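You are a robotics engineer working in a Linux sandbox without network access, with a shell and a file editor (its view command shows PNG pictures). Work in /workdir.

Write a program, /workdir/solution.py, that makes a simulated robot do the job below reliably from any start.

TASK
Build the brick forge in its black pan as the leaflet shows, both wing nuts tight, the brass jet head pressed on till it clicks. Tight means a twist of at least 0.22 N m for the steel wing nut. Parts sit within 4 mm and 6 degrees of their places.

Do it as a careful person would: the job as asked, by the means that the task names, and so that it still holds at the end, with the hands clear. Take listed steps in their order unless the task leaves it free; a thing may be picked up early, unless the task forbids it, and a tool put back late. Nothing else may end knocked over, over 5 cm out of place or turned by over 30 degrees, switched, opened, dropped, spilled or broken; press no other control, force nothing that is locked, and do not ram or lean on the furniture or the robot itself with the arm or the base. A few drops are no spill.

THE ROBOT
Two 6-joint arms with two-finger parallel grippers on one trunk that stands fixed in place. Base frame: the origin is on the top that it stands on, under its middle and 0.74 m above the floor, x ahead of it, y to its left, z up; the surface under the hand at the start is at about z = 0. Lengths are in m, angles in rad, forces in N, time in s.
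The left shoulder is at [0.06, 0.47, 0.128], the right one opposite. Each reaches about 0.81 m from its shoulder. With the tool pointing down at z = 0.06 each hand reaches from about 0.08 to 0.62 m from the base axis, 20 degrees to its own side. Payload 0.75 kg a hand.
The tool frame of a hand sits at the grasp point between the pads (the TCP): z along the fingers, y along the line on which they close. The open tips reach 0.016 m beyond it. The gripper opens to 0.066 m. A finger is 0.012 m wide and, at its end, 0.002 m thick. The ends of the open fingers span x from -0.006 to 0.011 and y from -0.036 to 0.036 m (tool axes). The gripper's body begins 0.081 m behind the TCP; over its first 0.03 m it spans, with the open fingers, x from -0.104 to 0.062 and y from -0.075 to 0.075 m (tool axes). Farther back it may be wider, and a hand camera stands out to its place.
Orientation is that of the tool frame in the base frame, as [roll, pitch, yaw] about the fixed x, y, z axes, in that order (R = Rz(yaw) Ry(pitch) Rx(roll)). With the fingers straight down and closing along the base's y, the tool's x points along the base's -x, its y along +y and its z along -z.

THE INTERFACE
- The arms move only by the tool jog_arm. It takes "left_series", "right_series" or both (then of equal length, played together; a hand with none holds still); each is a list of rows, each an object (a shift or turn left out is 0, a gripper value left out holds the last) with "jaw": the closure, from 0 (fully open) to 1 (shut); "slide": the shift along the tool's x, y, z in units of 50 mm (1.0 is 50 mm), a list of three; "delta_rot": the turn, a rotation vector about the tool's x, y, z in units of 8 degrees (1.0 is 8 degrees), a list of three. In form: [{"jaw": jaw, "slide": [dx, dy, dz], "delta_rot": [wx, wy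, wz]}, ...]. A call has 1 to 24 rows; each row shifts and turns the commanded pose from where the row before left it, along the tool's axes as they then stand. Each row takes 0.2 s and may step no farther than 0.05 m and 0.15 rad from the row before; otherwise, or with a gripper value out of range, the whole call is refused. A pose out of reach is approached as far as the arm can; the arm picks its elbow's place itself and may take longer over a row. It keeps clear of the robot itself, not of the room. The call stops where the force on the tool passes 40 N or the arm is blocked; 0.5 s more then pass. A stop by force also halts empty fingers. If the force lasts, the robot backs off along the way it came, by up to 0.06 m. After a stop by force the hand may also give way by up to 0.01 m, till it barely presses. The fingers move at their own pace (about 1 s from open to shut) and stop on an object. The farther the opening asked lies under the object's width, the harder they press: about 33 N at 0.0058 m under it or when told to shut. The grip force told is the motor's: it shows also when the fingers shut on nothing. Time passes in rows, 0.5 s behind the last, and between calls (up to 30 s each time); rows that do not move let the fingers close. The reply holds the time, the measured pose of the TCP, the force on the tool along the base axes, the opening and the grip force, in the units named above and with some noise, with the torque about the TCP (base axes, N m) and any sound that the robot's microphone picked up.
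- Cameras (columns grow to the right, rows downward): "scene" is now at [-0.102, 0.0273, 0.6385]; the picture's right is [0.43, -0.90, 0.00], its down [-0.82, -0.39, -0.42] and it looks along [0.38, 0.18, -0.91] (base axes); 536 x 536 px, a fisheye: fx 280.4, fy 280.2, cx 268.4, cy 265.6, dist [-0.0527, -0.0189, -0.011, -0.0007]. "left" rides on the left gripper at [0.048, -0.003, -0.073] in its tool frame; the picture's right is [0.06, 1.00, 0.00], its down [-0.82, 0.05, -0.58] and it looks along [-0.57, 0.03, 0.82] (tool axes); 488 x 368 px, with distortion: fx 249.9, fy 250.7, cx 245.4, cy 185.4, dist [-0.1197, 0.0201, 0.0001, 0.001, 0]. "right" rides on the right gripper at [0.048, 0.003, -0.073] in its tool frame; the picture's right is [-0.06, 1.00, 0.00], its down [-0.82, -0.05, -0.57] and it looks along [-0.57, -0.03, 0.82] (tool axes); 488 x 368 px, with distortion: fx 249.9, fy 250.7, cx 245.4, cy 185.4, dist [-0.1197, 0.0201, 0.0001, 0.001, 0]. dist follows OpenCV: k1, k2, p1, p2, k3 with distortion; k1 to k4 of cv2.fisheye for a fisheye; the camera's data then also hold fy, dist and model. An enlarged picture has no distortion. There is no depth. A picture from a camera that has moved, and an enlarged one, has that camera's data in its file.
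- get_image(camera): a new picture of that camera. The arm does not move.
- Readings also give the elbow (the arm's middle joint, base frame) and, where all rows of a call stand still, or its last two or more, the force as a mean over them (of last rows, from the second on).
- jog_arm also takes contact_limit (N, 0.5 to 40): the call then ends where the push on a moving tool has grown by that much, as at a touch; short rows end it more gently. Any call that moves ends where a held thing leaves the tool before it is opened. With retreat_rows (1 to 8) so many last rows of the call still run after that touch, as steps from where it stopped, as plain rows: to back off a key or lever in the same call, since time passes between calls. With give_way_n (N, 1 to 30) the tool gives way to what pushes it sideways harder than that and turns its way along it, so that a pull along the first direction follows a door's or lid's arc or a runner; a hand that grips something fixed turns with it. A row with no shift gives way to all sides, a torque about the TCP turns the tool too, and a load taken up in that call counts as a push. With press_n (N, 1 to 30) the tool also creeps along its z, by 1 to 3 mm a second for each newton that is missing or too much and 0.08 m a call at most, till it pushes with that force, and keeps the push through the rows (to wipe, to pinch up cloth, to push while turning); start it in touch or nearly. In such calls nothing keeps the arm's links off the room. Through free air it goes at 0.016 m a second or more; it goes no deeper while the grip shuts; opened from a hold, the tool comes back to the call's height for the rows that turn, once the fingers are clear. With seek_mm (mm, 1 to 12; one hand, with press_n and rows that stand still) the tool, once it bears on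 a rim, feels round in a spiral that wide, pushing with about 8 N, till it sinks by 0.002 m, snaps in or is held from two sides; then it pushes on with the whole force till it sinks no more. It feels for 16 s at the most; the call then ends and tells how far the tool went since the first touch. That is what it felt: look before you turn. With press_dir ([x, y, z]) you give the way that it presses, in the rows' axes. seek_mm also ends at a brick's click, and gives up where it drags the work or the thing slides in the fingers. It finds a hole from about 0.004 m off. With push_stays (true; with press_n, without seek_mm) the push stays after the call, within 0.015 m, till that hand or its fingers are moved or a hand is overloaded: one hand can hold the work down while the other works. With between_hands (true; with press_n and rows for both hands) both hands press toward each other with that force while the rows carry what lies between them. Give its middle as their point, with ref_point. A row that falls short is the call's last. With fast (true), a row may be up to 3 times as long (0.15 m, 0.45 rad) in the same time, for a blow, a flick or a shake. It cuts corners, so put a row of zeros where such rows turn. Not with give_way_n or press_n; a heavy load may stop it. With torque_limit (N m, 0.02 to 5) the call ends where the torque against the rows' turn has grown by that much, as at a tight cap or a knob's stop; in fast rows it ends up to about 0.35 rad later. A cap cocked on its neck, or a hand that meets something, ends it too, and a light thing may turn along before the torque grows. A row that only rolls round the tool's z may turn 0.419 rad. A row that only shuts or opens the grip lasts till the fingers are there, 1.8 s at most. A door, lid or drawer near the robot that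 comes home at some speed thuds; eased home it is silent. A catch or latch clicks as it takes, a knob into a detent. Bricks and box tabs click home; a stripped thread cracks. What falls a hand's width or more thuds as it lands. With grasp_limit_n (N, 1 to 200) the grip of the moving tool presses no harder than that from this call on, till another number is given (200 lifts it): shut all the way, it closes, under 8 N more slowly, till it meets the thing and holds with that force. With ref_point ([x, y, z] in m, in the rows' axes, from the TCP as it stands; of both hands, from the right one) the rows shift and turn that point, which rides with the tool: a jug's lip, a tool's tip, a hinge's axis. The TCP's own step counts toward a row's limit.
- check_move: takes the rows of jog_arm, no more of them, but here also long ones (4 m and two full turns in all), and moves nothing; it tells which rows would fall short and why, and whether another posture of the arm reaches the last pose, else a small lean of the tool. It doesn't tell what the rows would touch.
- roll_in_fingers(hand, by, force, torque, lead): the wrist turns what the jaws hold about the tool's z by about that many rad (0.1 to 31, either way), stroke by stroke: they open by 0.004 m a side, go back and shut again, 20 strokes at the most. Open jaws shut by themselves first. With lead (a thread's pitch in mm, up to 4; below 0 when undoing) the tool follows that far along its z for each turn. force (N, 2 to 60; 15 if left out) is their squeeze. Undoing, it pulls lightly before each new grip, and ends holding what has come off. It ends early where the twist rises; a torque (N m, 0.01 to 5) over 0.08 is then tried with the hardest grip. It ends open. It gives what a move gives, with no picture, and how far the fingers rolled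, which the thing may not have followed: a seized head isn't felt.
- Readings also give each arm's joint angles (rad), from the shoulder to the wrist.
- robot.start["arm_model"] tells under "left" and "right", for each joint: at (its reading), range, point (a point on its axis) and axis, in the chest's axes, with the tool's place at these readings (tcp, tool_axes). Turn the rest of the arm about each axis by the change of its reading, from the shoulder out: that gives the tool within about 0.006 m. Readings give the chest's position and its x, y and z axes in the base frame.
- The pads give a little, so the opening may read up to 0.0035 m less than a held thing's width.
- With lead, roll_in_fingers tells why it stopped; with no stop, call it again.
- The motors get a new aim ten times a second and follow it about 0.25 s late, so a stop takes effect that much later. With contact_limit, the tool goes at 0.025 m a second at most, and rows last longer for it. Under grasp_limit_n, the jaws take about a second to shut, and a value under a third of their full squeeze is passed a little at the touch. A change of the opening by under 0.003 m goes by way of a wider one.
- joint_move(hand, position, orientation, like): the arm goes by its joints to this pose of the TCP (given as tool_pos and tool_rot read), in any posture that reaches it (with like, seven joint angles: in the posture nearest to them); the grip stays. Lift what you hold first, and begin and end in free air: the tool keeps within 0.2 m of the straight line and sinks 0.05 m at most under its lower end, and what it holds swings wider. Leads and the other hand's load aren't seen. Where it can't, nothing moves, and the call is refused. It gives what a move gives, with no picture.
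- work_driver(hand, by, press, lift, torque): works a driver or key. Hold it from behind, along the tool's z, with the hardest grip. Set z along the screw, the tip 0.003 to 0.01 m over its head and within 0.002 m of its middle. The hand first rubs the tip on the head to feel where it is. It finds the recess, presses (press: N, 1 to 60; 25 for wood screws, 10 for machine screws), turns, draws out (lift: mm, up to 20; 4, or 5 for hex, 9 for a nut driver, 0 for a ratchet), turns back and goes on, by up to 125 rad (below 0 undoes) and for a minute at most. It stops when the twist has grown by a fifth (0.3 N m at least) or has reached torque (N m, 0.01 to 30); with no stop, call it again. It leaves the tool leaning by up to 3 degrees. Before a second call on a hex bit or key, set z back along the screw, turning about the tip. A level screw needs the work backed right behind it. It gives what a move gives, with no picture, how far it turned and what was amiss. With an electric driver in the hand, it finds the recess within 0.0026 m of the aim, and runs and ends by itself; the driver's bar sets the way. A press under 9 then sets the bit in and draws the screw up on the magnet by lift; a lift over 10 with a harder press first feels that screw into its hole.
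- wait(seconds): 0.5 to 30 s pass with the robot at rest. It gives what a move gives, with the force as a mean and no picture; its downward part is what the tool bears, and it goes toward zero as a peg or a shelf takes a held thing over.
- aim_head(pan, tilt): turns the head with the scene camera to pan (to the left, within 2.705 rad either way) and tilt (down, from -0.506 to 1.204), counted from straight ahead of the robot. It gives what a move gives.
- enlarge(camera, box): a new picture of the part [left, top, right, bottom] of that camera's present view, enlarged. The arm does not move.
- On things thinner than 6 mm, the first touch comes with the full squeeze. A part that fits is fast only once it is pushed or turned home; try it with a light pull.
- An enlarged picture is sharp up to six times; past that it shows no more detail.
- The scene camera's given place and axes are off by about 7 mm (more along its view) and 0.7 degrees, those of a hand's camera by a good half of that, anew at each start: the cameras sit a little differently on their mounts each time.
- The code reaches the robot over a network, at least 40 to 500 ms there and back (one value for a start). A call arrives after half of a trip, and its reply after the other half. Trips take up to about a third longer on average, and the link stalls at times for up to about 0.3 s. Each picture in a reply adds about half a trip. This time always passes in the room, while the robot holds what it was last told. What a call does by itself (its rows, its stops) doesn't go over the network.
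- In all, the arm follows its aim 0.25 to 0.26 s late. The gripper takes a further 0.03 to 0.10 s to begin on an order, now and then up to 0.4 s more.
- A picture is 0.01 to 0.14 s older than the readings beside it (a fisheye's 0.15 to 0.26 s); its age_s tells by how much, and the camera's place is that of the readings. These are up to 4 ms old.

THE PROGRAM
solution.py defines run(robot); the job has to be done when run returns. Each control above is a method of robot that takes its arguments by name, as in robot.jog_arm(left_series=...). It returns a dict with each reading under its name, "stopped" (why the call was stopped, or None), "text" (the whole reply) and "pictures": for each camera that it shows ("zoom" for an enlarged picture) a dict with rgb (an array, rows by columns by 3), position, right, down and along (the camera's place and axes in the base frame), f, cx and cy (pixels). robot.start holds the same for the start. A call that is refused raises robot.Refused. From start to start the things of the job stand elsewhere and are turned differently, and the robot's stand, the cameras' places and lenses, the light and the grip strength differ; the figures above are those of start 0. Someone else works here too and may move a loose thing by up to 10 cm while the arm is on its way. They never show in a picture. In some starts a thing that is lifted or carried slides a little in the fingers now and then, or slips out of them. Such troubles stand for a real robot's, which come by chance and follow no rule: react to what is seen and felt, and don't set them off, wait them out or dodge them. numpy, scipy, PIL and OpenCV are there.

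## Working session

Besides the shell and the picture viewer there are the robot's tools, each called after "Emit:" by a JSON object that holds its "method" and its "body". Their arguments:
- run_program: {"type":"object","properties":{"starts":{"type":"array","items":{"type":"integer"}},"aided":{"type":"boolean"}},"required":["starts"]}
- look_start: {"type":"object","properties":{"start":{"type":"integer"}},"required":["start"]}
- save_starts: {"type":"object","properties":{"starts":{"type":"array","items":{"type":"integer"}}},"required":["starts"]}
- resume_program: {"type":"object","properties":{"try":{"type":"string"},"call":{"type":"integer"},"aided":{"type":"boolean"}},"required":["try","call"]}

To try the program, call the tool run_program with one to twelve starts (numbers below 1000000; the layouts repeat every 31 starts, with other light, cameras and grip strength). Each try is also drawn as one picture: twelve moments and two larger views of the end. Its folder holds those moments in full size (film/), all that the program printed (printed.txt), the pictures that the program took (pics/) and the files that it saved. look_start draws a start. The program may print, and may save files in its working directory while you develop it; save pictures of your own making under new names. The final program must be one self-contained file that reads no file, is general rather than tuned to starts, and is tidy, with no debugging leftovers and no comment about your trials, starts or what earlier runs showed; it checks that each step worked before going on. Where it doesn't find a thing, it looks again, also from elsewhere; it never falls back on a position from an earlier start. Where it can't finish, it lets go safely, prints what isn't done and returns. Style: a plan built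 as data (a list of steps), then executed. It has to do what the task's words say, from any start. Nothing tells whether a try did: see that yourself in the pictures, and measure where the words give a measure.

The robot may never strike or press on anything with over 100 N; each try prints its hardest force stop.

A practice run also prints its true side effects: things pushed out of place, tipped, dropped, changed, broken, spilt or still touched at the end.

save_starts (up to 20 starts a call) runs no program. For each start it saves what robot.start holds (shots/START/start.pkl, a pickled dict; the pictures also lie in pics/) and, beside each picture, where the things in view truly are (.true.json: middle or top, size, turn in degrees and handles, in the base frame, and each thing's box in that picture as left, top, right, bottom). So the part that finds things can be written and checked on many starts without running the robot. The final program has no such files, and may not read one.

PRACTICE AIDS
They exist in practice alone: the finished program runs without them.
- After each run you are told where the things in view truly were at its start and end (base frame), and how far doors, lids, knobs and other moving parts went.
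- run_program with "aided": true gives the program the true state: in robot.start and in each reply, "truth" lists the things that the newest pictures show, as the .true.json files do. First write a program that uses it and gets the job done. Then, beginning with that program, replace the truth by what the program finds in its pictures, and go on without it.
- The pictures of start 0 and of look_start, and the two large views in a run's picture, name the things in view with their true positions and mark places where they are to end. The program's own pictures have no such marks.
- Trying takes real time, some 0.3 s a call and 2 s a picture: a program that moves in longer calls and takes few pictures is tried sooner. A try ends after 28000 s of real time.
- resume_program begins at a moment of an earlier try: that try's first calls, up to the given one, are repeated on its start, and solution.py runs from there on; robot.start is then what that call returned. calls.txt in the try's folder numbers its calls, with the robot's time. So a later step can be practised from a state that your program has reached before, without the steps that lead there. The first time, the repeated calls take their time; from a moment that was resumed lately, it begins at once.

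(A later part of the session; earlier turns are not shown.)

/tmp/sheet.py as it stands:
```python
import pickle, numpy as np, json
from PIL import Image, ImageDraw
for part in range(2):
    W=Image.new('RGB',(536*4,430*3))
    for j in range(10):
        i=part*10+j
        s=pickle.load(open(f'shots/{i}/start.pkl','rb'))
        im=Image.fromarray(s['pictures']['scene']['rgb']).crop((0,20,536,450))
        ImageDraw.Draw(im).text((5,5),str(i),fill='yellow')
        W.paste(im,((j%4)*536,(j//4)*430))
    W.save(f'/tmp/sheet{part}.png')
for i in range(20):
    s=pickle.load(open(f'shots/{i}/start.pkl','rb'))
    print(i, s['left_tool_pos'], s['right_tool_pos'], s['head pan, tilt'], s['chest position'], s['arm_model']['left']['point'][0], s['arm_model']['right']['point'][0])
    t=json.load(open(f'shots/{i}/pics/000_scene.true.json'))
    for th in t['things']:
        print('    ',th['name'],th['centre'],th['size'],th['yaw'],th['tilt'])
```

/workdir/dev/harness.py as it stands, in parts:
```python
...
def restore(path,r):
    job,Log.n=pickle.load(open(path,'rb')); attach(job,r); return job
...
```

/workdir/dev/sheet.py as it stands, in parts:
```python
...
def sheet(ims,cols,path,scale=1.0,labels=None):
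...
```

```bash
cd /workdir; cat dev/dv.py dev/harness.py dev/run_first5.py dev/p7_old.txt dev/vs.py dev/t7.py; cat solution.py; ls runs; ls shots
```

```text
"""development helpers"""
import pickle,time,json,glob,os
import numpy as np, cv2
from sheet import sheet
import sol
from sol import *
np.set_printoptions(precision=2,suppress=True,linewidth=200)
KIND={'orange hearth tile':('tile',90),'back wall brick':('back',0),'long wall brick':('wall',90),'orange door brick':('door',0),'forge roof':('roof',90),'burner tube':('tube',0),'steel wing nut':('nut',0),'brass jet head':('jet',0),'leaflet':('leaflet',90)}
def truth_poses(truth):
    out=[]
    for t in truth:
        k,a=KIND[t['name']]; out.append((k,planar(*t['centre'][:2],(t['yaw']+a)*DEG,t['foot_top_z'][0]),t))
    return out
def put_truth(w,truth,cov=None):
    for k,T,t in truth_poses(truth):
        n=next(n for n in PARTS if PARTS[n]==k and n not in w.poses); w.put(n,T,spread(np.array([3,3,.2]),np.array([.1,.1,2])) if cov is None else cov)
def overlay(w,v,names=None,sc=2,hands=True,gamma=.75):
    im=cv2.resize((255*(v.rgb/255.)**gamma).astype(np.uint8),None,fx=sc,fy=sc,interpolation=cv2.INTER_CUBIC)
    def dots(px,c):
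        for u in px:
            x,y=np.round((u+.5)*sc-.5).astype(int); im[y:y+1+(sc>1),x:x+1+(sc>1)]=c
    for n in names or w.poses:
        dots(v.edges(w.at(n),SHAPES[PARTS[n]],w.scene(v.camera,[n]),400).pixels,(0,255,255))
    if hands:
        g=np.mgrid[0:v.size[1]:2,0:v.size[0]:2][::-1].reshape(2,-1).T
        d,o,c=v.cast(g.astype(float),[x for s in w.arms for x in w.arm_solids(s,v.camera)])
        o=o.reshape(len(range(0,v.size[1],2)),-1); e=np.zeros(o.shape,bool); e[1:]|=o[1:]!=o[:-1]; e[:,1:]|=o[:,1:]!=o[:,:-1]
        dots(np.maximum(g[e.ravel()]-.5,0),(255,0,255))
    return im
class Replay:
    def __init__(s,start): s.start=start
    def enlarge(s,**k): return s.next
"""wraps the robot for logging; saves overlays and job states"""
import sys; sys.path.insert(0,'/workdir/dev')
from dv import *
import builtins, traceback
class Log:
    f=None; n=0; t=0; recs=[]
def log(*a):
    if Log.f is None: Log.f=open('log.txt','w')
    builtins.print('[%d %.0f]'%(Log.n,Log.t),*a,file=Log.f,flush=True)
sol.print=log
class Wrap:
    def __init__(s,robot): s._r=robot; s.start=robot.start; s.Refused=robot.Refused; s.truth=robot.start.get('truth')
    def __getattr__(s,name):
        f=getattr(s._r,name)
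        def g(**k):
            r=f(**k); Log.n+=1; Log.t=r.get('time_s',Log.t)
            if r.get('truth'): s.truth=r['truth']
            if r.get('stopped'): log('STOPPED',r['stopped'])
            Log.recs.append((Log.n,name,k,{a:b for a,b in r.items() if a!='pictures'}))
            for ln in r['text'].split('\n'):
                if any(w in ln.lower() for w in ('sound','heard','click','thud','crack','short')): log('TEXT',ln[:200])
            return r
        return g
MM=np.r_[[1e3]*3,[1/DEG]*3]
def patch(save=True):
    study=Job.study
    def study2(s,view,names,*a,**k):
        w=s.world
        if save: snapshot(s,view,names)
        fits=study(s,view,names,*a,**k)
        log('look',view.camera,*['| %s %.2f/%d %s'%(n,f.share,f.count,(f.motion*MM).round(1).tolist() if f.share>.3 and np.abs(f.motion*MM).max()>1 else '') for n,f in fits.items()])
        if save: cv2.imwrite('v%04d.jpg'%Log.n,overlay(w,view,names,hands=False)[...,::-1])
        return fits
    Job.study=study2
    follow=Arm.follow; Log.moves=[]
    def follow2(s,qs,free=True,**k):
        q0=s.q.copy(); r=follow(s,qs,free,**k)
        Log.moves.append(dict(n=Log.n,side=s.side,q0=q0,aim=np.array(qs)[-1],q=s.q.copy(),cmd=s.command.copy(),way=s.way.copy(),load=s.load,free=free,stop=r,bias=s.bias.copy(),rows=len(qs)))
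        e=untwist(inv(pose(p=forward(s.side,s.q)[-1][:3,3]))@forward(s.side,qs[-1])[-1]@inv(pose(forward(s.side,s.q)[-1][:3,:3])))*MM
        log('  mv',s.side,len(qs),'err',e.round(1).tolist(),'F',s.force.tolist(),'' if free else 'contact'); return r
    Arm.follow=follow2
def snapshot(job,view,names):
    r=job.robot; attach(job,None); rgb=view.rgb; lens=job.lens; job.lens={k:v for k,v in lens.items() if k!='rgb'}
    view.rgb=cv2.imencode('.jpg',rgb,[cv2.IMWRITE_JPEG_QUALITY,98,cv2.IMWRITE_JPEG_SAMPLING_FACTOR,cv2.IMWRITE_JPEG_SAMPLING_FACTOR_444])[1]
    pickle.dump((job,view,names),open('s%04d.pkl'%Log.n,'wb')); view.rgb=rgb; attach(job,r)
def snap(run,n):
    job,view,names=pickle.load(open(glob.glob('/workdir/runs/%s*'%run)[0]+'/s%04d.pkl'%n,'rb')); view.rgb=cv2.imdecode(view.rgb,1); view.T=job.world.at(view.camera); return job,view,names
def checkpoint(job,tag):
    r=job.robot; attach(job,None)
    pickle.dump((job,Log.n),open('state_%s.pkl'%tag,'wb')); attach(job,r); log('CHECKPOINT',tag)
def attach(job,r):
    job.robot=job.world.robot=r
    for a in job.arms.values(): a.robot=r; a.reply={k:v for k,v in a.reply.items() if k!='pictures'}
def restore(path,r):
    job,Log.n=pickle.load(open(path,'rb')); attach(job,r); return job
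def guarded(f):
    def run(robot):
        t=time.process_time()
        try: f(Wrap(robot))
        except Exception: log(traceback.format_exc()); builtins.print(traceback.format_exc()[-600:])
        pickle.dump((Log.recs,getattr(Log,'moves',None)),open('recs.pkl','wb')); builtins.print('cpu %.0f sim %.0f calls %d'%(time.process_time()-t,Log.t,Log.n))
    return run
def aided_start(robot):
    job=Job(robot); w=job.world
    put_truth(w,robot.start['truth'])
    return job
import sys; sys.path.insert(0,'/workdir/dev')
from harness import *
patch()
@guarded
def run(robot):
    job=aided_start(robot); w=job.world
    w.put('pan',planar(.3865,0,0),spread(np.array([8,8,.1]),np.array([.05,.05,2])))
    w.put('holder',planar(.235,-.36,0),ON_TABLE)
    robot.aim_head(pan=0,tilt=1.1)
    for s in job.arms: job.park(s)
    for b in ([183,120,353,290],[70,120,240,290],[296,120,466,290]):
        job.study(w.picture('scene',b),list(PARTS)[:11])
    for s in ('right','left'):
        job.calibrate(s)
        if s=='right': job.park(s)
    checkpoint(job,'cal')
    for name,place,lead,touch in (('tile',planar(-.0165,0,0,FLOOR_Z),shift(z=.028),.008),('back wall',planar(.0755,0,np.pi/2,FLOOR_Z),shift(z=.04),.016),
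        ('first wall',planar(-.0165,-.0475,0,FLOOR_Z),shift(-.012,0,.04),.016),('second wall',planar(-.0165,.0475,0,FLOOR_Z),shift(-.012,0,.04),.016),
        ('roof',planar(0,0,0,ROOF_Z),shift(z=.035),.016)):
        job.set_in(name,place,lead,touch); checkpoint(job,name.replace(' ','_'))
# ---------------------------------------------------------------- the job

# width between the pads, heights of the TCP over the part's foot, shifts along the part, mass, turns that leave it the same
Kind = namedtuple('Kind', 'width grip_z shifts mass symmetry')
KINDS = dict(tile=Kind(0.052, 0.026, (0,), 0.2, 2), back=Kind(0.032, 0.075, (0,), 0.25, 2),
             wall=Kind(0.032, 0.075, (0, -0.008, -0.016), 0.3, 2), door=Kind(0.032, 0.054, (0,), 0.1, 2),
             roof=Kind(0.0284, 0.048, (0,), 0.45, 2), nut=Kind(0.0188, 0.0185, (0,), 0.03, 2),
             tube=Kind(0.021, 0.097, (0,), 0.1, 12), jet=Kind(0.03, 0.024, (0,), 0.1, 12))
Grasp = namedtuple('Grasp', 'cost side tool goal')      # the tool's pose in the part's frame; the part's in the pan's
HOVER = 0.06
PARKED = {side: tool_pose(p + (0.22, 0.04 * np.sign(p[1]), 0.19), np.sign(p[1]) * 0.18) for side, p in SHOULDERS.items()}
ON_TABLE = spread(np.array([3, 3, 0.2]), np.array([0.1, 0.1, 2]))
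SLIDE = spread(np.array([4, 0.2, 4]), np.array([0.7, 5, 1.0]))


class Job:
    def __init__(self, robot):
        self.robot, self.world = robot, World(robot)
        self.arms, self.lens = self.world.arms, robot.start['pictures']['scene']
        self.placed = ['pan']

    # ---- looking

    def scene_view(self, points, least=90):
        """An enlarged picture of the scene camera that holds these points."""
        lens, Q = self.lens, apply(inv(self.world.at('scene')), points)
        angle = np.arctan2(np.hypot(Q[:, 0], Q[:, 1]), Q[:, 2])
        radius = lens['f'] * angle * np.polyval(np.r_[lens['dist'][::-1], 1], angle ** 2)
        pixels = unit(Q[:, :2]) * radius[:, None] + (lens['cx'], lens['cy'])
        middle, half = (pixels.max(0) + pixels.min(0)) / 2, max(np.ptp(pixels, axis=0).max() + 12, least) / 2
        return self.world.picture('scene', np.r_[middle - half, middle + half])

    def hand_view(self, side):
        height, width = self.robot_size
        return self.world.picture(side, (0, 0, width, height))

    robot_size = (368, 488)

    def outline(self, name):
        return apply(self.world.at(name), np.vstack([solid.edges[0] for solid in SHAPES[PARTS[name]]]))

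    def study(self, view, names):
        """Measures the named parts in a view; returns the fits of those that show."""
        fits = {name: self.world.measure(view, name) for name in names}
        return {name: fit for name, fit in fits.items() if fit}

    def look(self, side, name, also=()):
        """Looks at a part with this hand's camera and the scene camera.  Tells whether it is where expected."""
        fixed = [other for other in self.placed if other != name]
        fits = [self.study(self.hand_view(side), fixed + [name]).get(name)]
        view = self.scene_view(np.vstack([self.outline(n) for n in (name, *also)]))
        fits.append(self.study(view, fixed + [name]).get(name))
        fits = [fit for fit in fits if fit]
        return bool(fits) and sum(fit.count * (fit.share - 0.5) for fit in fits) > 0

    def calibrate(self, side):
        """Learns the errors of an arm and its camera from looks at the pan and at its own fingers."""
        centre = self.world.at('pan')[:3, 3]
        bearing = np.arctan2(*(centre - SHOULDERS[side])[1::-1])
        for swing, lean in ((-70, 0), (0, 15), (70, 0)):
            yaw = bearing + swing * DEG
            p = centre - rot(bearing * Z) @ X * 0.09 - rot(yaw * Z) @ X * 0.07 + 0.2 * Z
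            self.travel(side, tool_pose(p, yaw, lean * DEG), margin=0.04)
            self.study(self.hand_view(side), self.placed)

    # ---- moving

    def obstacles(self, side, but=()):
        other = next(key for key in self.arms if key != side)
        return [(np.eye(4), TRUNK)] + self.world.part_solids(but) + self.world.hand_solids(other)

    def held(self, side):
        return [name for name, holder in self.world.holder.items() if holder == side]

    def carried_points(self, side):
        return np.vstack([finger_points(self.arms[side].opening), PALM_SKIN]
                         + [apply(self.world.poses[name], SKINS[PARTS[name]]) for name in self.held(side)])

    def follow(self, side, Ts, **options):
        stopped = self.arms[side].follow(self.world.joints(side, Ts), **options)
        if stopped and not options:
            raise Trouble(f'the {side} arm was stopped: {stopped}')
        return stopped

    def travel(self, side, goal, margin=0.015):
        """Takes the hand, and what it holds, over and around everything to the tool pose goal."""
        held, start = self.held(side), self.world.tool(side)
        for room in (margin, margin / 2):
            terrain = Terrain(self.obstacles(side, held), room)
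            legs = route(side, start, goal, self.carried_points(side), terrain, room, 0 if held else 0.15)
            if legs:
                break
        else:
            raise Trouble(f'no way for the {side} hand')
        for leg in legs:
            if np.abs(leg[-1] - self.world.tool(side)).max() > 0.004 or len(leg) > 2:
                self.follow(side, leg)

    def park(self, side):
        if np.linalg.norm(self.world.tool(side)[:3, 3] - PARKED[side][:3, 3]) > 0.06:
            self.travel(side, PARKED[side], margin=0.03)

    def foot(self, side):
        """Points in the tool's frame that matter most when the hand goes down: the held part's foot, or the fingertips."""
        for name in self.held(side):
            x, y, _ = SHAPES[PARTS[name]][0].half
            return apply(self.world.poses[name], [(a * x, b * y, 0) for a in (-0.8, 0.8) for b in (-0.8, 0.8)])
        return np.array([(x, y, 0.01) for x in (-0.02, 0.02) for y in (-0.02, 0.02)])

    def miss(self, side, goal):
        """How far the foot is from its place at the tool pose goal; height counts less."""
        foot = self.foot(side)
        return np.linalg.norm((apply(goal, foot) - apply(self.world.tool(side), foot)) * (1, 1, 0.3), axis=1).max()

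    def nudge(self, side, goal, step=0.003, **options):
        """A short move of the foot toward goal with the least travel of the joints, sparing the sticky shoulder."""
        arm, T, frames = self.arms[side], self.world.tool(side), self.world.links(side)[0]
        here, there = apply(T, self.foot(side)), apply(goal, self.foot(side))
        weights = np.r_[np.tile((0.5, 0.5, 0.3), 4), np.full(3, 0.06)]
        A = weights[:, None] * np.vstack([screws(frames, p)[:3] for p in here] + [screws(frames, 0 * Z)[3:]])
        b = weights * np.r_[(there - here).ravel(), rotvec(goal[:3, :3] @ T[:3, :3].T)]
        damping = np.full(6, 0.02 ** 2)
        change = np.linalg.solve(A.T @ A + np.diag(damping), A.T @ b)
        if -0.3 * DEG < change[1] * arm.way[1] < 0:
            damping[1] = 1e3
            change = np.linalg.solve(A.T @ A + np.diag(damping), A.T @ b)
        rows = int(np.abs(there - here).max() / step) + 1
        return arm.follow(np.linspace(arm.q, arm.q + change, rows + 1)[1:], **options)

    def bring(self, side, goal, tolerance=0.0008, tries=8):
        """Moves the tool straight to goal and corrects it until the foot is there."""
        if np.abs(goal - self.world.tool(side)).max() > 0.012:
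            self.follow(side, line(self.world.tool(side), goal, 0.01))
        for _ in range(tries):
            if self.miss(side, goal) < tolerance:
                return
            if self.nudge(side, goal):
                raise Trouble(f'the {side} arm met something')

    # ---- picking and placing

    def grasps(self, name):
        """Tool poses in the part's frame, each with a cost."""
        kind, spec = PARTS[name], KINDS[PARTS[name]]
        yaws = np.arange(0, 360, 30 if kind in ('roof', 'tube', 'jet') else 180) * DEG
        leans = np.array([0, 10, 20, 27, 34, 41, -15, -27, -34]) * DEG
        return [(abs(lean) + (lean < 0) * 0.5 - 15 * dx, turn(Z, yaw) @ tool_pose((dx * np.sign(lean), 0, spec.grip_z), 0, lean))
                for yaw in yaws for lean in leans for dx in spec.shifts]

    def rate(self, side, Ts, opening, obstacles):
        """Cost of standing at each tool pose: it grows near obstacles and limits, and is infinite at them."""
        q, cost = backward(side, Ts), np.full(len(Ts), np.inf)
        k = np.flatnonzero(within_reach(side, Ts))
        if len(k):
            gap = np.minimum(clearance(Ts[k], finger_points(opening), obstacles),
                             clearance(Ts[k], PALM_SKIN, obstacles) - 0.006)
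            cost[k] = (np.where(gap < 0.001, np.inf, np.maximum(0.01 - gap, 0) * 150)
                       + np.maximum(0.75 - q[k, 2], 0) * 3 + np.maximum(np.abs(q[k, 5]) - 2.5, 0))
        return cost

    def choose(self, name, place, lead, sides=tuple(SHOULDERS)):
        """The best way for one hand to take the part and bring it to a place of the pan, by the lead-in given."""
        world, spec, options = self.world, KINDS[PARTS[name]], []
        costs, tools = map(np.array, zip(*self.grasps(name)))
        source, pan = world.at(name), world.at('pan')
        for side in sides:
            obstacles = [(np.eye(4), TRUNK)] + world.part_solids([name])
            taking = costs + np.max([self.rate(side, source @ tools @ shift(z=-back), min(spec.width + 0.02, OPEN), obstacles)
                                     for back in (0, HOVER)], 0)
            k = np.flatnonzero(np.isfinite(taking))
            for i in range(spec.symmetry if len(k) else 0):
                spin = turn(Z, 2 * np.pi * i / spec.symmetry)
                stops = [pan @ place @ spin @ tools[k], pan @ lead @ place @ spin @ tools[k]]
                total = taking[k] + np.max([self.rate(side, Ts, spec.width + 0.008, obstacles)
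                                            for Ts in stops + [stops[0] @ shift(z=-0.04)]], 0)
                options += [Grasp(c, side, tools[j], place @ spin) for c, j in zip(total, k) if np.isfinite(c)]
        options.sort(key=lambda grasp: grasp.cost)
        terrain = Terrain([(np.eye(4), TRUNK)] + world.part_solids([name]), 0.009)
        for grasp in options[:12]:
            points = np.vstack([finger_points(spec.width), PALM_SKIN, apply(inv(grasp.tool), SKINS[PARTS[name]])])
            if route(grasp.side, source @ grasp.tool, pan @ lead @ grasp.goal @ grasp.tool, points, terrain, 0.009):
                return grasp
        return None

    def pick(self, name, grasp):
        world, side, spec = self.world, grasp.side, KINDS[PARTS[name]]
        arm = self.arms[side]
        for other in self.arms:
            if other != side:
                self.park(other)
        arm.grip(min(spec.width + 0.02, OPEN))
        self.travel(side, world.at(name) @ grasp.tool @ shift(z=-HOVER))
        if not self.look(side, name):
            raise Trouble(f'the {name} is not where it was')
        for back, tolerance in ((0.045, 0.002), (0.015, 0.0015), (0, 0.001)):
            self.bring(side, world.at(name) @ grasp.tool @ shift(z=-back), tolerance)
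        arm.grip(0)
        arm.rest()
        if not -0.005 < arm.opening - spec.width < 0.003:
            raise Trouble(f'the fingers did not close on the {name}')
        world.hand_over(name, side)
        world.loosen(name, spread(1.2, 1.0))
        arm.load = spec.mass
        self.follow(side, line(world.tool(side), shift(z=0.015) @ world.tool(side), 0.005))
        self.check_hold(side, name)

    def check_hold(self, side, name, also=()):
        """Measures anew how the part sits between the pads."""
        world = self.world
        A = adjoint(inv(world.poses[name]))
        world.loosen(name, A @ SLIDE @ A.T)
        if self.arms[side].opening < KINDS[PARTS[name]].width - 0.006 or not self.look(side, name, also):
            raise Trouble(f'the {name} is not in the hand')

    def tool_for(self, name, place):
        """The tool pose that has the held part at a place of the pan."""
        return self.world.at('pan') @ place @ inv(self.world.poses[name])

    def release(self, side, name, back=0.05):
        world, arm = self.world, self.arms[side]
        arm.grip(KINDS[PARTS[name]].width + 0.008)
        arm.rest()
        world.hand_over(name, None)
        world.loosen(name, spread(2, 2))
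        arm.load = 0
        self.follow(side, line(world.tool(side), world.tool(side) @ shift(z=-back), 0.008))

    def offset(self, name, place):
        """How far (m) and by what angle the part is from a place of the pan."""
        middle = shift(*SHAPES[PARTS[name]][0].middle)
        error = untwist(inv(self.world.at('pan') @ place @ middle) @ self.world.at(name) @ middle)
        return error[:3], np.linalg.norm(error[3:])

    def set_in(self, name, place, lead, touch):
        """Picks a part and lowers it into its place, whose rim it would first meet at the height touch over it."""
        grasp = self.choose(name, place, lead)
        if not grasp:
            raise Trouble(f'no grasp on the {name}')
        side, goal = grasp.side, grasp.goal
        self.pick(name, grasp)
        self.travel(side, self.tool_for(name, lead @ goal))
        self.check_hold(side, name, ['pan'])
        self.bring(side, self.tool_for(name, lead @ goal), 0.002)
        self.bring(side, self.tool_for(name, shift(z=touch + 0.01) @ goal), 0.001)
        self.look(side, name, ['pan'])
        self.bring(side, self.tool_for(name, shift(z=touch + 0.004) @ goal), 0.0006)
        self.follow(side, line(self.world.tool(side), self.tool_for(name, shift(z=-0.002) @ goal), 0.003), free=False)
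        print(name, 'down', self.offset(name, goal))
        self.release(side, name)
        seen = self.look(side, name, ['pan'])
        print(name, 'left', seen, self.offset(name, goal))
        self.placed.append(name)
import sys,glob,cv2
sys.path.insert(0,'/workdir/dev')
from sheet import sheet
run=sys.argv[1]; sel=sys.argv[2:]
d=glob.glob('/workdir/runs/%s*'%run)[0]
fs=sorted(glob.glob(d+'/v*.jpg'))
if sel and ':' in sel[0]:
    a,b=sel[0].split(':'); fs=[f for f in fs if int(a or 0)<=int(f[-8:-4])<=int(b or 9999)]
elif sel: fs=[d+'/v%04d.jpg'%int(s) for s in sel]
cols=min(len(fs),2 if len(fs)<=4 else 3 if len(fs)<=9 else 4)
sheet([cv2.imread(f)[...,::-1] for f in fs],cols,'/tmp/a.png',min(1,1700/cols/1072),[f[-8:-4] for f in fs])
from dv import *
import harness
st=pickle.load(open('/workdir/shots/0/start.pkl','rb')); R=Replay(st)
job=harness.restore('/workdir/runs/009_start0/state_roof.pkl',R); w=job.world
def show(step,name):
    t=time.time(); g=job.choose(step,name,w.at(name))
    if not g: print(name,None,time.time()-t); return
    T=w.at(g.base)@g.place@g.tool
    print(name,round(time.time()-t,1),g.cost,g.side,to_polar(g.side,T)[3:]/DEG,backward(g.side,T),clearance(T[None],finger_points(KINDS[step.kind].width+.008),w.part_solids([name]))*1e3)
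show(Step('','','tube','roof',shift(z=COLLAR_Z-FLANGE_Z),shift(z=.07),.05),'tube')
w.put('tube',w.at('roof')@shift(z=COLLAR_Z-FLANGE_Z),ON_TABLE)
show(Step('','','jet','tube',shift(z=TUBE_Z-.01),shift(z=.03),.01),'jet')
w.put('jet',w.at('tube')@shift(z=TUBE_Z-.01),ON_TABLE)
for a in (8,10,12,14,16,18,20,24):
    tip=shift(-.129+.01*np.tan(a*DEG),0,FLOOR_Z)@turn(Y,-a*DEG)@shift(.016,0,0)@turn(Z,np.pi/2)
    print(a,end=' '); show(Step('','','door','pan',tip,shift(-.008,0,.03),.01),'door')
import sys; sys.path.insert(0,'/workdir/dev')
from harness import *
@guarded
def run(robot):
    job=Job(robot); w=job.world
    robot.aim_head(pan=0,tilt=1.1)
    for s in job.arms: job.park(s)
    w.head=view_pose(robot.get_image(camera='scene')['pictures']['scene'])
    views=[]
    for xs in ((.27,.66),(-.04,.3)):
        for ys in ((.17,.57),(-.22,.22),(-.57,-.17)):
            views.append(job.scene_view(np.array(list(itertools.product(xs,ys,(0,.09))))))
    job.views=views; job.truth=robot.truth
    checkpoint(job,'survey')
    print([(round(v.f),v.centre.round().tolist()) for v in views])
002_start0
003_start0
004_start0
005_start0
006_start0
007_start32
007_start33
007_start34
007_start35
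007_start37
007_start39
008_start0
009_start0
010_start0
011_start0
012_start0
013_start0
014_start0
015_start0
016_start0
017_start0
018_start0
019_start62
019_start63
019_start64
019_start65
019_start66
019_start67
019_start68
019_start69
019_start70
019_start71
0
1
10
11
12
13
14
15
16
17
18
19
2
3
4
5
6
7
8
9
```

Emit:
{"method": "run_program", "body": {"starts": [72,73,74,75,76,77,78,79,80,81]}}

```text
start 72: the program ran to its end; ended at 28 s after 15 calls; force stops 0; side effects: none; picture: runs/020_start72/film.png
truly, at the start (base frame, m): orange hearth tile middle [0.16, -0.061, 0.013], turned 149.0 degrees; back wall brick middle [0.597, 0.262, 0.043], turned 119.0 degrees; long wall brick middle [0.149, 0.125, 0.043], turned -161.0 degrees; long wall brick middle [0.326, 0.379, 0.043], turned 147.0 degrees; orange door brick middle [0.207, -0.207, 0.028], turned -96.0 degrees; forge roof middle [0.371, -0.154, 0.031], turned 13.0 degrees; burner tube middle [0.193, -0.394, 0.058], turned 115.0 degrees; steel wing nut middle [0.516, 0.054, 0.013], turned -106.0 degrees; steel wing nut middle [0.185, 0.288, 0.013], turned -145.0 degrees; brass jet head middle [0.336, -0.494, 0.027], turned 137.0 degrees; leaflet middle [0.623, -0.341, 0.133], turned -92.0 degrees
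truly, at the end (base frame, m): orange hearth tile middle [0.16, -0.061, 0.013], turned 149.0 degrees; back wall brick middle [0.597, 0.262, 0.043], turned 119.0 degrees; long wall brick middle [0.149, 0.125, 0.043], turned -161.0 degrees; long wall brick middle [0.326, 0.379, 0.043], turned 147.0 degrees; orange door brick middle [0.207, -0.207, 0.028], turned -96.0 degrees; forge roof middle [0.371, -0.154, 0.031], turned 13.0 degrees; burner tube middle [0.193, -0.394, 0.058], turned 115.0 degrees; steel wing nut middle [0.516, 0.054, 0.013], turned -106.0 degrees; steel wing nut middle [0.185, 0.288, 0.013], turned -145.0 degrees; brass jet head middle [0.336, -0.494, 0.027], turned 137.0 degrees; leaflet middle [0.623, -0.341, 0.133], turned -92.0 degrees
[(546, [619.0, 486.0]), (632, [268.0, 468.0]), (546, [-84.0, 485.0]), (496, [638.0, 166.0]), (548, [268.0, 183.0]), (496, [-102.0, 166.0])]
cpu 1 sim 26 calls 15

start 73: the program ran to its end; ended at 29 s after 15 calls; force stops 0; side effects: none; picture: runs/020_start73/film.png
truly, at the start (base frame, m): orange hearth tile middle [0.144, 0.065, 0.013], turned -173.0 degrees; back wall brick middle [0.551, 0.024, 0.043], turned 107.0 degrees; long wall brick middle [0.185, 0.26, 0.043], turned 23.0 degrees; long wall brick middle [0.393, 0.331, 0.043], turned -147.0 degrees; orange door brick middle [0.086, -0.241, 0.028], turned -144.0 degrees; forge roof middle [0.38, -0.236, 0.031], turned 98.0 degrees; burner tube middle [0.352, -0.414, 0.058], turned 93.0 degrees; steel wing nut middle [0.21, -0.08, 0.013], turned 21.0 degrees; steel wing nut middle [0.382, 0.191, 0.013], turned 74.0 degrees; brass jet head middle [0.126, -0.356, 0.027], turned 32.0 degrees; leaflet middle [0.607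, -0.315, 0.133], turned -87.0 degrees
truly, at the end (base frame, m): orange hearth tile middle [0.144, 0.065, 0.013], turned -173.0 degrees; back wall brick middle [0.551, 0.024, 0.043], turned 107.0 degrees; long wall brick middle [0.185, 0.26, 0.043], turned 23.0 degrees; long wall brick middle [0.393, 0.331, 0.043], turned -147.0 degrees; orange door brick middle [0.086, -0.241, 0.028], turned -144.0 degrees; forge roof middle [0.38, -0.236, 0.031], turned 98.0 degrees; burner tube middle [0.352, -0.414, 0.058], turned 93.0 degrees; steel wing nut middle [0.21, -0.08, 0.013], turned 21.0 degrees; steel wing nut middle [0.382, 0.191, 0.013], turned 74.0 degrees; brass jet head middle [0.126, -0.356, 0.027], turned 32.0 degrees; leaflet middle [0.607, -0.315, 0.133], turned -87.0 degrees
[(546, [619.0, 486.0]), (627, [269.0, 468.0]), (546, [-84.0, 485.0]), (498, [638.0, 168.0]), (548, [268.0, 184.0]), (502, [-102.0, 169.0])]
cpu 1 sim 26 calls 15

start 74: the program ran to its end; ended at 11 s after 11 calls; force stops 0; side effects: none; picture: runs/020_start74/film.png
truly, at the start (base frame, m): orange hearth tile middle [0.401, 0.181, 0.013], turned -13.0 degrees; back wall brick middle [0.272, 0.212, 0.043], turned -174.0 degrees; long wall brick middle [0.096, 0.246, 0.043], turned -55.0 degrees; long wall brick middle [0.233, 0.462, 0.043], turned -160.0 degrees; orange door brick middle [0.181, -0.113, 0.028], turned -31.0 degrees; forge roof middle [0.376, -0.197, 0.031], turned -4.0 degrees; burner tube middle [0.196, -0.23, 0.058], turned 42.0 degrees; steel wing nut middle [0.151, 0.092, 0.013], turned -102.0 degrees; steel wing nut middle [0.382, 0.437, 0.013], turned -8.0 degrees; brass jet head middle [0.404, -0.366, 0.027], turned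 -167.0 degrees; leaflet middle [0.62, -0.286, 0.133], turned -93.0 degrees
truly, at the end (base frame, m): orange hearth tile middle [0.401, 0.181, 0.013], turned -13.0 degrees; back wall brick middle [0.272, 0.212, 0.043], turned -174.0 degrees; long wall brick middle [0.096, 0.246, 0.043], turned -55.0 degrees; long wall brick middle [0.233, 0.462, 0.043], turned -160.0 degrees; orange door brick middle [0.181, -0.113, 0.028], turned -31.0 degrees; forge roof middle [0.376, -0.197, 0.031], turned -4.0 degrees; burner tube middle [0.196, -0.23, 0.058], turned 42.0 degrees; steel wing nut middle [0.151, 0.092, 0.013], turned -102.0 degrees; steel wing nut middle [0.382, 0.437, 0.013], turned -8.0 degrees; brass jet head middle [0.404, -0.366, 0.027], turned -167.0 degrees; leaflet middle [0.62, -0.286, 0.133], turned -93.0 degrees
[(549, [620.0, 484.0]), (629, [269.0, 467.0]), (550, [-82.0, 486.0]), (496, [638.0, 166.0]), (548, [268.0, 183.0]), (500, [-102.0, 166.0])]
cpu 0 sim 10 calls 11

start 75: the program ran to its end; ended at 14 s after 11 calls; force stops 0; side effects: none; picture: runs/020_start75/film.png
truly, at the start (base frame, m): orange hearth tile middle [0.33, 0.211, 0.013], turned -105.0 degrees; back wall brick middle [0.202, 0.31, 0.043], turned -97.0 degrees; long wall brick middle [0.034, 0.251, 0.043], turned -38.0 degrees; long wall brick middle [0.424, 0.517, 0.043], turned -35.0 degrees; orange door brick middle [0.153, -0.34, 0.028], turned -83.0 degrees; forge roof middle [0.331, -0.244, 0.031], turned -170.0 degrees; burner tube middle [0.113, -0.155, 0.058], turned -31.0 degrees; steel wing nut middle [0.206, 0.131, 0.013], turned -1.0 degrees; steel wing nut middle [0.464, 0.332, 0.013], turned -120.0 degrees; brass jet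 head middle [0.217, -0.04, 0.027], turned -111.0 degrees
truly, at the end (base frame, m): orange hearth tile middle [0.33, 0.211, 0.013], turned -105.0 degrees; back wall brick middle [0.202, 0.31, 0.043], turned -97.0 degrees; long wall brick middle [0.034, 0.251, 0.043], turned -38.0 degrees; long wall brick middle [0.424, 0.517, 0.043], turned -35.0 degrees; orange door brick middle [0.153, -0.34, 0.028], turned -83.0 degrees; forge roof middle [0.331, -0.244, 0.031], turned -170.0 degrees; burner tube middle [0.113, -0.155, 0.058], turned -31.0 degrees; steel wing nut middle [0.206, 0.131, 0.013], turned -1.0 degrees; steel wing nut middle [0.464, 0.332, 0.013], turned -120.0 degrees; brass jet head middle [0.217, -0.04, 0.027], turned -111.0 degrees
[(549, [620.0, 484.0]), (632, [268.0, 466.0]), (546, [-84.0, 485.0]), (496, [638.0, 166.0]), (548, [268.0, 183.0]), (496, [-102.0, 166.0])]
cpu 0 sim 12 calls 11

start 76: the program ran to its end; ended at 32 s after 15 calls; force stops 0; side effects: none; picture: runs/020_start76/film.png
truly, at the start (base frame, m): orange hearth tile middle [0.178, -0.058, 0.013], turned -15.0 degrees; back wall brick middle [0.369, 0.211, 0.043], turned 178.0 degrees; long wall brick middle [0.325, 0.091, 0.043], turned 82.0 degrees; long wall brick middle [0.187, 0.281, 0.043], turned -170.0 degrees; orange door brick middle [0.189, -0.198, 0.028], turned 17.0 degrees; forge roof middle [0.391, -0.371, 0.031], turned -87.0 degrees; burner tube middle [0.227, -0.405, 0.064], turned -81.0 degrees; steel wing nut middle [0.16, 0.081, 0.013], turned -111.0 degrees; steel wing nut middle [0.614, 0.229, 0.013], turned -172.0 degrees; brass jet head middle [0.341, -0.169, 0.027], turned -109.0 degrees; leaflet middle [0.625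, -0.255, 0.133], turned -87.0 degrees
truly, at the end (base frame, m): orange hearth tile middle [0.178, -0.058, 0.013], turned -15.0 degrees; back wall brick middle [0.369, 0.211, 0.043], turned 178.0 degrees; long wall brick middle [0.325, 0.091, 0.043], turned 82.0 degrees; long wall brick middle [0.187, 0.281, 0.043], turned -170.0 degrees; orange door brick middle [0.189, -0.198, 0.028], turned 17.0 degrees; forge roof middle [0.391, -0.371, 0.031], turned -87.0 degrees; burner tube middle [0.227, -0.405, 0.064], turned -81.0 degrees; steel wing nut middle [0.16, 0.081, 0.013], turned -111.0 degrees; steel wing nut middle [0.614, 0.229, 0.013], turned -172.0 degrees; brass jet head middle [0.341, -0.169, 0.027], turned -109.0 degrees
[(546, [619.0, 486.0]), (632, [268.0, 468.0]), (548, [-84.0, 484.0]), (496, [638.0, 166.0]), (548, [268.0, 183.0]), (496, [-102.0, 166.0])]
cpu 1 sim 28 calls 15

start 77: the program ran to its end; ended at 29 s after 15 calls; force stops 0; side effects: none; picture: runs/020_start77/film.png
truly, at the start (base frame, m): orange hearth tile middle [0.138, 0.095, 0.013], turned 78.0 degrees; back wall brick middle [0.395, 0.298, 0.043], turned 10.0 degrees; long wall brick middle [0.222, 0.28, 0.043], turned -144.0 degrees; long wall brick middle [0.526, 0.289, 0.043], turned -14.0 degrees; orange door brick middle [0.17, -0.199, 0.028], turned 177.0 degrees; forge roof middle [0.38, -0.138, 0.031], turned 0.0 degrees; burner tube middle [0.392, -0.351, 0.058], turned 80.0 degrees; steel wing nut middle [0.525, 0.142, 0.013], turned -40.0 degrees; steel wing nut middle [0.36, 0.418, 0.013], turned -151.0 degrees; brass jet head middle [0.149, -0.263, 0.027], turned -30.0 degrees; leaflet middle [0.621, -0.215, 0.133], turned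 -89.0 degrees
truly, at the end (base frame, m): orange hearth tile middle [0.138, 0.095, 0.013], turned 78.0 degrees; back wall brick middle [0.395, 0.298, 0.043], turned 10.0 degrees; long wall brick middle [0.222, 0.28, 0.043], turned -144.0 degrees; long wall brick middle [0.526, 0.289, 0.043], turned -14.0 degrees; orange door brick middle [0.17, -0.199, 0.028], turned 177.0 degrees; forge roof middle [0.38, -0.138, 0.031], turned 0.0 degrees; burner tube middle [0.392, -0.351, 0.058], turned 80.0 degrees; steel wing nut middle [0.525, 0.142, 0.013], turned -40.0 degrees; steel wing nut middle [0.36, 0.418, 0.013], turned -151.0 degrees; brass jet head middle [0.149, -0.263, 0.027], turned -30.0 degrees
[(546, [619.0, 486.0]), (632, [268.0, 468.0]), (548, [-84.0, 484.0]), (496, [638.0, 166.0]), (548, [268.0, 183.0]), (496, [-102.0, 165.0])]
cpu 1 sim 26 calls 15

start 78: the program ran to its end; ended at 31 s after 15 calls; force stops 0; side effects: none; picture: runs/020_start78/film.png
truly, at the start (base frame, m): orange hearth tile middle [0.355, 0.293, 0.013], turned -93.0 degrees; back wall brick middle [0.546, 0.198, 0.043], turned 12.0 degrees; long wall brick middle [0.165, 0.071, 0.043], turned -130.0 degrees; long wall brick middle [0.06, 0.211, 0.043], turned -89.0 degrees; orange door brick middle [0.172, -0.266, 0.028], turned 61.0 degrees; forge roof middle [0.374, -0.256, 0.031], turned -168.0 degrees; burner tube middle [0.428, -0.408, 0.058], turned -164.0 degrees; steel wing nut middle [0.256, 0.381, 0.013], turned -172.0 degrees; steel wing nut middle [0.282, 0.155, 0.013], turned 103.0 degrees; brass jet head middle [0.159, -0.341, 0.027], turned 132.0 degrees; leaflet middle [0.611, -0.331, 0.133], turned -90.0 degrees
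truly, at the end (base frame, m): orange hearth tile middle [0.355, 0.293, 0.013], turned -93.0 degrees; back wall brick middle [0.546, 0.198, 0.043], turned 12.0 degrees; long wall brick middle [0.165, 0.071, 0.043], turned -130.0 degrees; long wall brick middle [0.06, 0.211, 0.043], turned -89.0 degrees; orange door brick middle [0.172, -0.266, 0.028], turned 61.0 degrees; forge roof middle [0.374, -0.256, 0.031], turned -168.0 degrees; burner tube middle [0.428, -0.408, 0.058], turned -164.0 degrees; steel wing nut middle [0.256, 0.381, 0.013], turned -172.0 degrees; steel wing nut middle [0.282, 0.155, 0.013], turned 103.0 degrees; brass jet head middle [0.159, -0.341, 0.027], turned 132.0 degrees; leaflet middle [0.611, -0.331, 0.133], turned -90.0 degrees
[(546, [619.0, 486.0]), (631, [268.0, 469.0]), (546, [-84.0, 485.0]), (496, [638.0, 166.0]), (548, [268.0, 184.0]), (496, [-102.0, 166.0])]
cpu 1 sim 27 calls 15

start 79: the program ran to its end; ended at 27 s after 15 calls; force stops 0; side effects: none; picture: runs/020_start79/film.png
truly, at the start (base frame, m): orange hearth tile middle [0.554, 0.235, 0.013], turned 163.0 degrees; back wall brick middle [0.567, 0.053, 0.043], turned 167.0 degrees; long wall brick middle [0.086, 0.176, 0.043], turned -58.0 degrees; long wall brick middle [0.276, 0.281, 0.043], turned -123.0 degrees; orange door brick middle [0.123, -0.317, 0.028], turned 105.0 degrees; forge roof middle [0.391, -0.239, 0.031], turned 172.0 degrees; burner tube middle [0.303, -0.406, 0.058], turned -44.0 degrees; steel wing nut middle [0.206, 0.139, 0.013], turned -124.0 degrees; steel wing nut middle [0.216, 0.406, 0.013], turned -115.0 degrees; brass jet head middle [0.177, -0.099, 0.027], turned -152.0 degrees; leaflet middle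 [0.629, -0.224, 0.133], turned -89.0 degrees
truly, at the end (base frame, m): orange hearth tile middle [0.554, 0.235, 0.013], turned 163.0 degrees; back wall brick middle [0.567, 0.053, 0.043], turned 167.0 degrees; long wall brick middle [0.086, 0.176, 0.043], turned -58.0 degrees; long wall brick middle [0.276, 0.281, 0.043], turned -123.0 degrees; orange door brick middle [0.123, -0.317, 0.028], turned 105.0 degrees; forge roof middle [0.391, -0.239, 0.031], turned 172.0 degrees; burner tube middle [0.303, -0.406, 0.058], turned -44.0 degrees; steel wing nut middle [0.206, 0.139, 0.013], turned -124.0 degrees; steel wing nut middle [0.216, 0.406, 0.013], turned -115.0 degrees; brass jet head middle [0.177, -0.099, 0.027], turned -152.0 degrees
[(549, [620.0, 484.0]), (629, [269.0, 467.0]), (546, [-84.0, 485.0]), (496, [638.0, 166.0]), (548, [268.0, 183.0]), (502, [-104.0, 166.0])]
cpu 1 sim 26 calls 15

start 80: the program ran to its end; ended at 29 s after 15 calls; force stops 0; side effects: none; picture: runs/020_start80/film.png
truly, at the start (base frame, m): orange hearth tile middle [0.248, 0.409, 0.013], turned 103.0 degrees; back wall brick middle [0.57, 0.124, 0.043], turned -74.0 degrees; long wall brick middle [0.183, 0.267, 0.043], turned 51.0 degrees; long wall brick middle [0.528, 0.359, 0.043], turned -112.0 degrees; orange door brick middle [0.436, -0.44, 0.028], turned -171.0 degrees; forge roof middle [0.39, -0.245, 0.031], turned 84.0 degrees; burner tube middle [0.244, -0.532, 0.058], turned -115.0 degrees; steel wing nut middle [0.21, 0.01, 0.013], turned 27.0 degrees; steel wing nut middle [0.207, 0.076, 0.013], turned -54.0 degrees; brass jet head middle [0.125, -0.1, 0.027], turned 22.0 degrees; leaflet middle [0.619, -0.276, 0.133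], turned -90.0 degrees
truly, at the end (base frame, m): orange hearth tile middle [0.248, 0.409, 0.013], turned 103.0 degrees; back wall brick middle [0.57, 0.124, 0.043], turned -74.0 degrees; long wall brick middle [0.183, 0.267, 0.043], turned 51.0 degrees; long wall brick middle [0.528, 0.359, 0.043], turned -112.0 degrees; orange door brick middle [0.436, -0.44, 0.028], turned -171.0 degrees; forge roof middle [0.39, -0.245, 0.031], turned 84.0 degrees; burner tube middle [0.244, -0.532, 0.058], turned -115.0 degrees; steel wing nut middle [0.21, 0.01, 0.013], turned 27.0 degrees; steel wing nut middle [0.207, 0.076, 0.013], turned -54.0 degrees; brass jet head middle [0.125, -0.1, 0.027], turned 22.0 degrees
[(546, [619.0, 486.0]), (631, [268.0, 469.0]), (546, [-84.0, 485.0]), (496, [638.0, 166.0]), (548, [268.0, 183.0]), (496, [-102.0, 166.0])]
cpu 1 sim 27 calls 15

start 81: the program ran to its end; ended at 29 s after 15 calls; force stops 0; side effects: none; picture: runs/020_start81/film.png
truly, at the start (base frame, m): orange hearth tile middle [0.365, 0.152, 0.013], turned 79.0 degrees; back wall brick middle [0.32, 0.431, 0.043], turned -7.0 degrees; long wall brick middle [0.27, 0.302, 0.043], turned -102.0 degrees; long wall brick middle [0.527, 0.231, 0.043], turned 45.0 degrees; orange door brick middle [0.192, -0.064, 0.028], turned -145.0 degrees; forge roof middle [0.4, -0.285, 0.031], turned -90.0 degrees; burner tube middle [0.318, -0.43, 0.058], turned 178.0 degrees; steel wing nut middle [0.161, 0.084, 0.013], turned 112.0 degrees; steel wing nut middle [0.037, 0.186, 0.013], turned -135.0 degrees; brass jet head middle [0.202, -0.219, 0.027], turned 84.0 degrees; leaflet middle [0.619, -0.234, 0.133], turned -93.0 degrees
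truly, at the end (base frame, m): orange hearth tile middle [0.365, 0.152, 0.013], turned 79.0 degrees; back wall brick middle [0.32, 0.431, 0.043], turned -7.0 degrees; long wall brick middle [0.27, 0.302, 0.043], turned -102.0 degrees; long wall brick middle [0.527, 0.231, 0.043], turned 45.0 degrees; orange door brick middle [0.192, -0.064, 0.028], turned -145.0 degrees; forge roof middle [0.4, -0.285, 0.031], turned -90.0 degrees; burner tube middle [0.318, -0.43, 0.058], turned 178.0 degrees; steel wing nut middle [0.161, 0.084, 0.013], turned 112.0 degrees; steel wing nut middle [0.037, 0.186, 0.013], turned -135.0 degrees; brass jet head middle [0.202, -0.219, 0.027], turned 84.0 degrees
[(549, [620.0, 484.0]), (629, [269.0, 467.0]), (546, [-84.0, 485.0]), (496, [638.0, 166.0]), (548, [268.0, 183.0]), (500, [-102.0, 166.0])]
cpu 1 sim 27 calls 15
```

```bash
cd /workdir/dev; cat sheet.py; cat > sv.py <<'EOF'
from dv import *
import harness
def load(layout):
    d=glob.glob('/workdir/runs/0[12][09]_start%d'%(62+layout))[0]
    job=harness.restore(d+'/state_survey.pkl',None)
    job.truth=json.load(open('/workdir/shots/%d/pics/000_scene.true.json'%layout))
    return job
if __name__=='__main__':
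    import sys
    ims=[]
    for l in map(int,sys.argv[1:]):
        ims+= [v.rgb for v in load(l).views]
    sheet(ims,3,'/tmp/a.png',1 if len(sys.argv)==2 else .6)
EOF
python3 sv.py 14; head -c 1500 /workdir/shots/14/pics/000_scene.true.json
```

```text
import numpy as np, cv2
def sheet(ims,cols,path,scale=1.0,labels=None):
    ims=[cv2.resize(i,None,fx=scale,fy=scale,interpolation=cv2.INTER_AREA if scale<1 else cv2.INTER_CUBIC) if scale!=1 else i.copy() for i in ims]
    h=max(i.shape[0] for i in ims); w=max(i.shape[1] for i in ims); rows=-(-len(ims)//cols)
    W=np.zeros((h*rows,w*cols,3),np.uint8)
    for k,i in enumerate(ims):
        i=np.ascontiguousarray(i)
        cv2.putText(i,str(labels[k] if labels else k),(3,14),0,0.5,(255,255,0),1)
        W[(k//cols)*h:(k//cols)*h+i.shape[0],(k%cols)*w:(k%cols)*w+i.shape[1]]=i
    cv2.imwrite(path,W[...,::-1])
{"time_s": 0.0, "things": [{"name": "orange hearth tile", "centre": [0.178, -0.058, 0.013], "size": [0.052, 0.15, 0.025], "yaw": -15.0, "tilt": 0, "foot_top_z": [0.0, 0.025], "box": [258, 235, 324, 268]}, {"name": "back wall brick", "centre": [0.369, 0.211, 0.043], "size": [0.126, 0.032, 0.085], "yaw": 178.0, "tilt": 0, "foot_top_z": [0.0, 0.085], "box": [173, 161, 199, 215]}, {"name": "long wall brick", "centre": [0.325, 0.091, 0.043], "size": [0.032, 0.15, 0.085], "yaw": 82.0, "tilt": 0, "foot_top_z": [0.0, 0.085], "box": [215, 166, 242, 230]}, {"name": "long wall brick", "centre": [0.187, 0.281, 0.043], "size": [0.032, 0.15, 0.085], "yaw": -170.0, "tilt": 0, "foot_top_z": [0.0, 0.085], "box": [121, 230, 187, 267]}, {"name": "orange door brick", "centre": [0.189, -0.198, 0.028], "size": [0.07, 0.032, 0.055], "yaw": 17.0, "tilt": 0, "foot_top_z": [0.0, 0.055], "box": [334, 225, 361, 261]}, {"name": "forge roof",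 "centre": [0.391, -0.371, 0.031], "size": [0.206, 0.183, 0.061], "yaw": -87.0, "tilt": 0, "foot_top_z": [0.0, 0.061], "box": [356, 156, 421, 216]}, {"name": "burner tube", "centre": [0.227, -0.405, 0.064], "size": [0.029, 0.029, 0.115], "yaw": -81.0, "tilt": 0, "foot_top_z": [0.006, 0.121], "box": [406, 207, 433, 237]}, {"name": "steel wing nut", "centre": [0.16, 0.081, 0.013], "size": [0.047, 0.019, 0.025], "yaw": -111.0, "tilt": 0, "foot_top_z": [0.0, 0.025], "box": [224, 256, 242, 266]}, {"name": "steel wing nut", "centre": [0.614, 0.229, 0.013], "size": [0.047, 0
```

View /tmp/a.png

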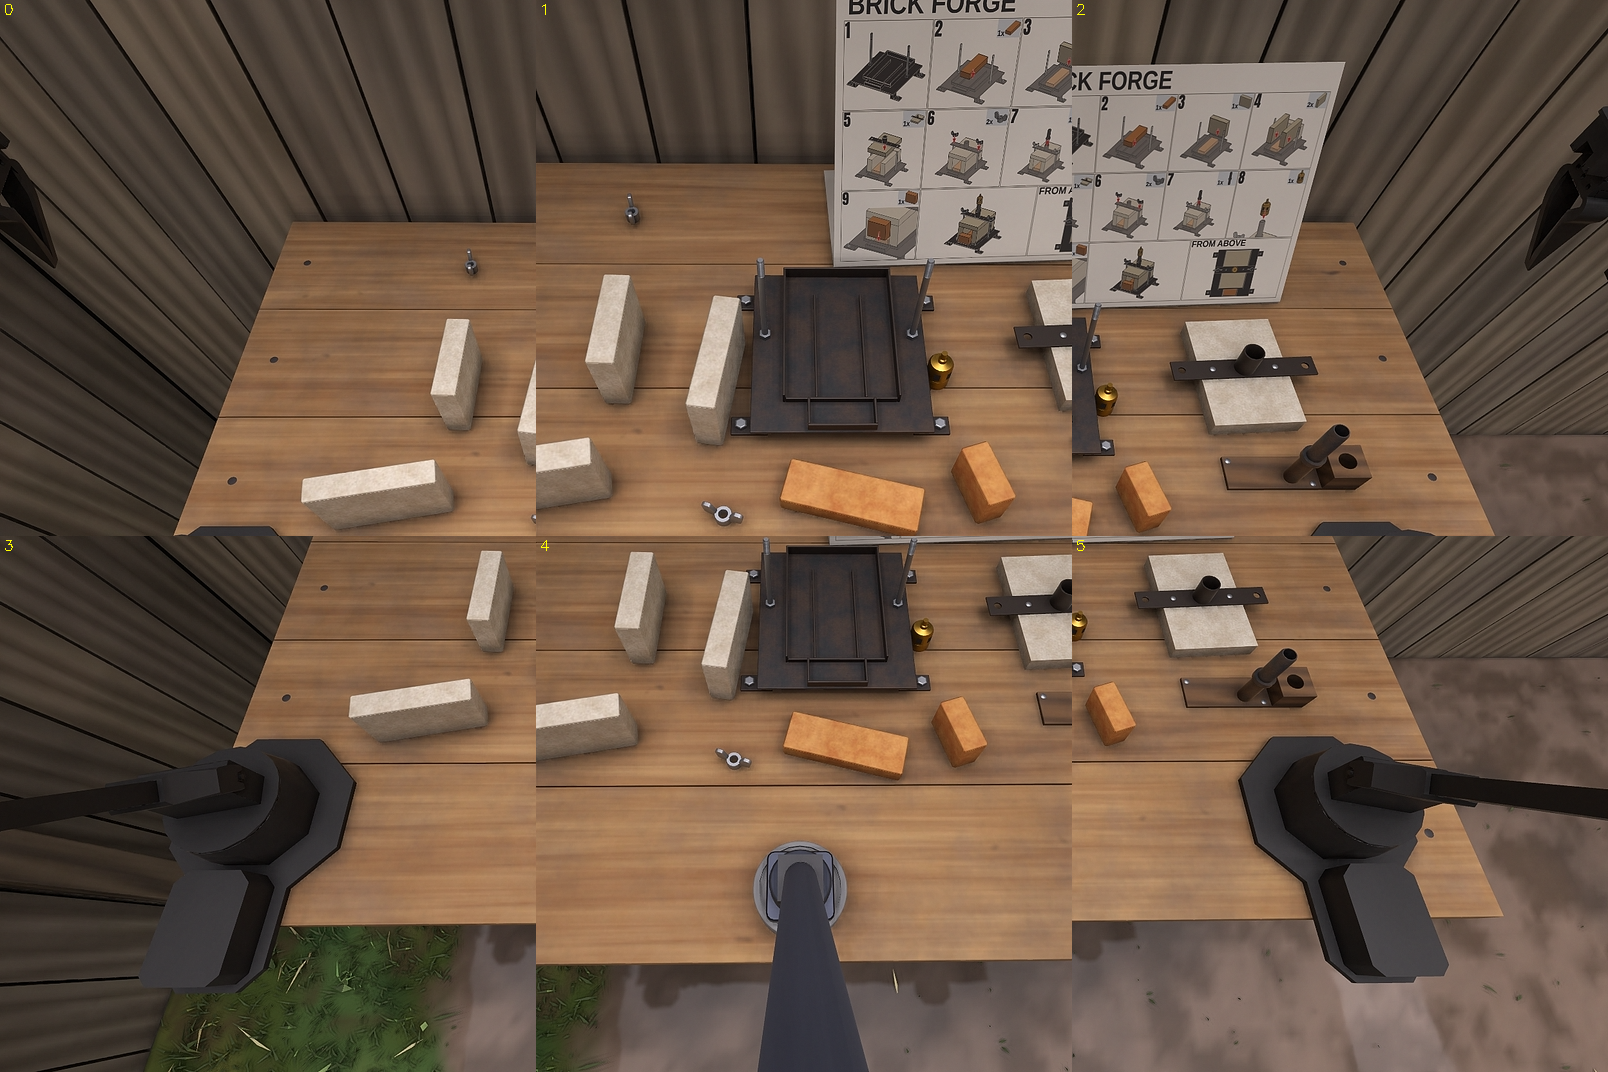

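```bash
cd /workdir/dev; cat > t8.py <<'EOF'
from sv import *
sheet([load(l).views[1].rgb for l in range(20)],5,'/tmp/a.png',.66)
EOF
python3 t8.py
```

```text
(no output)
```

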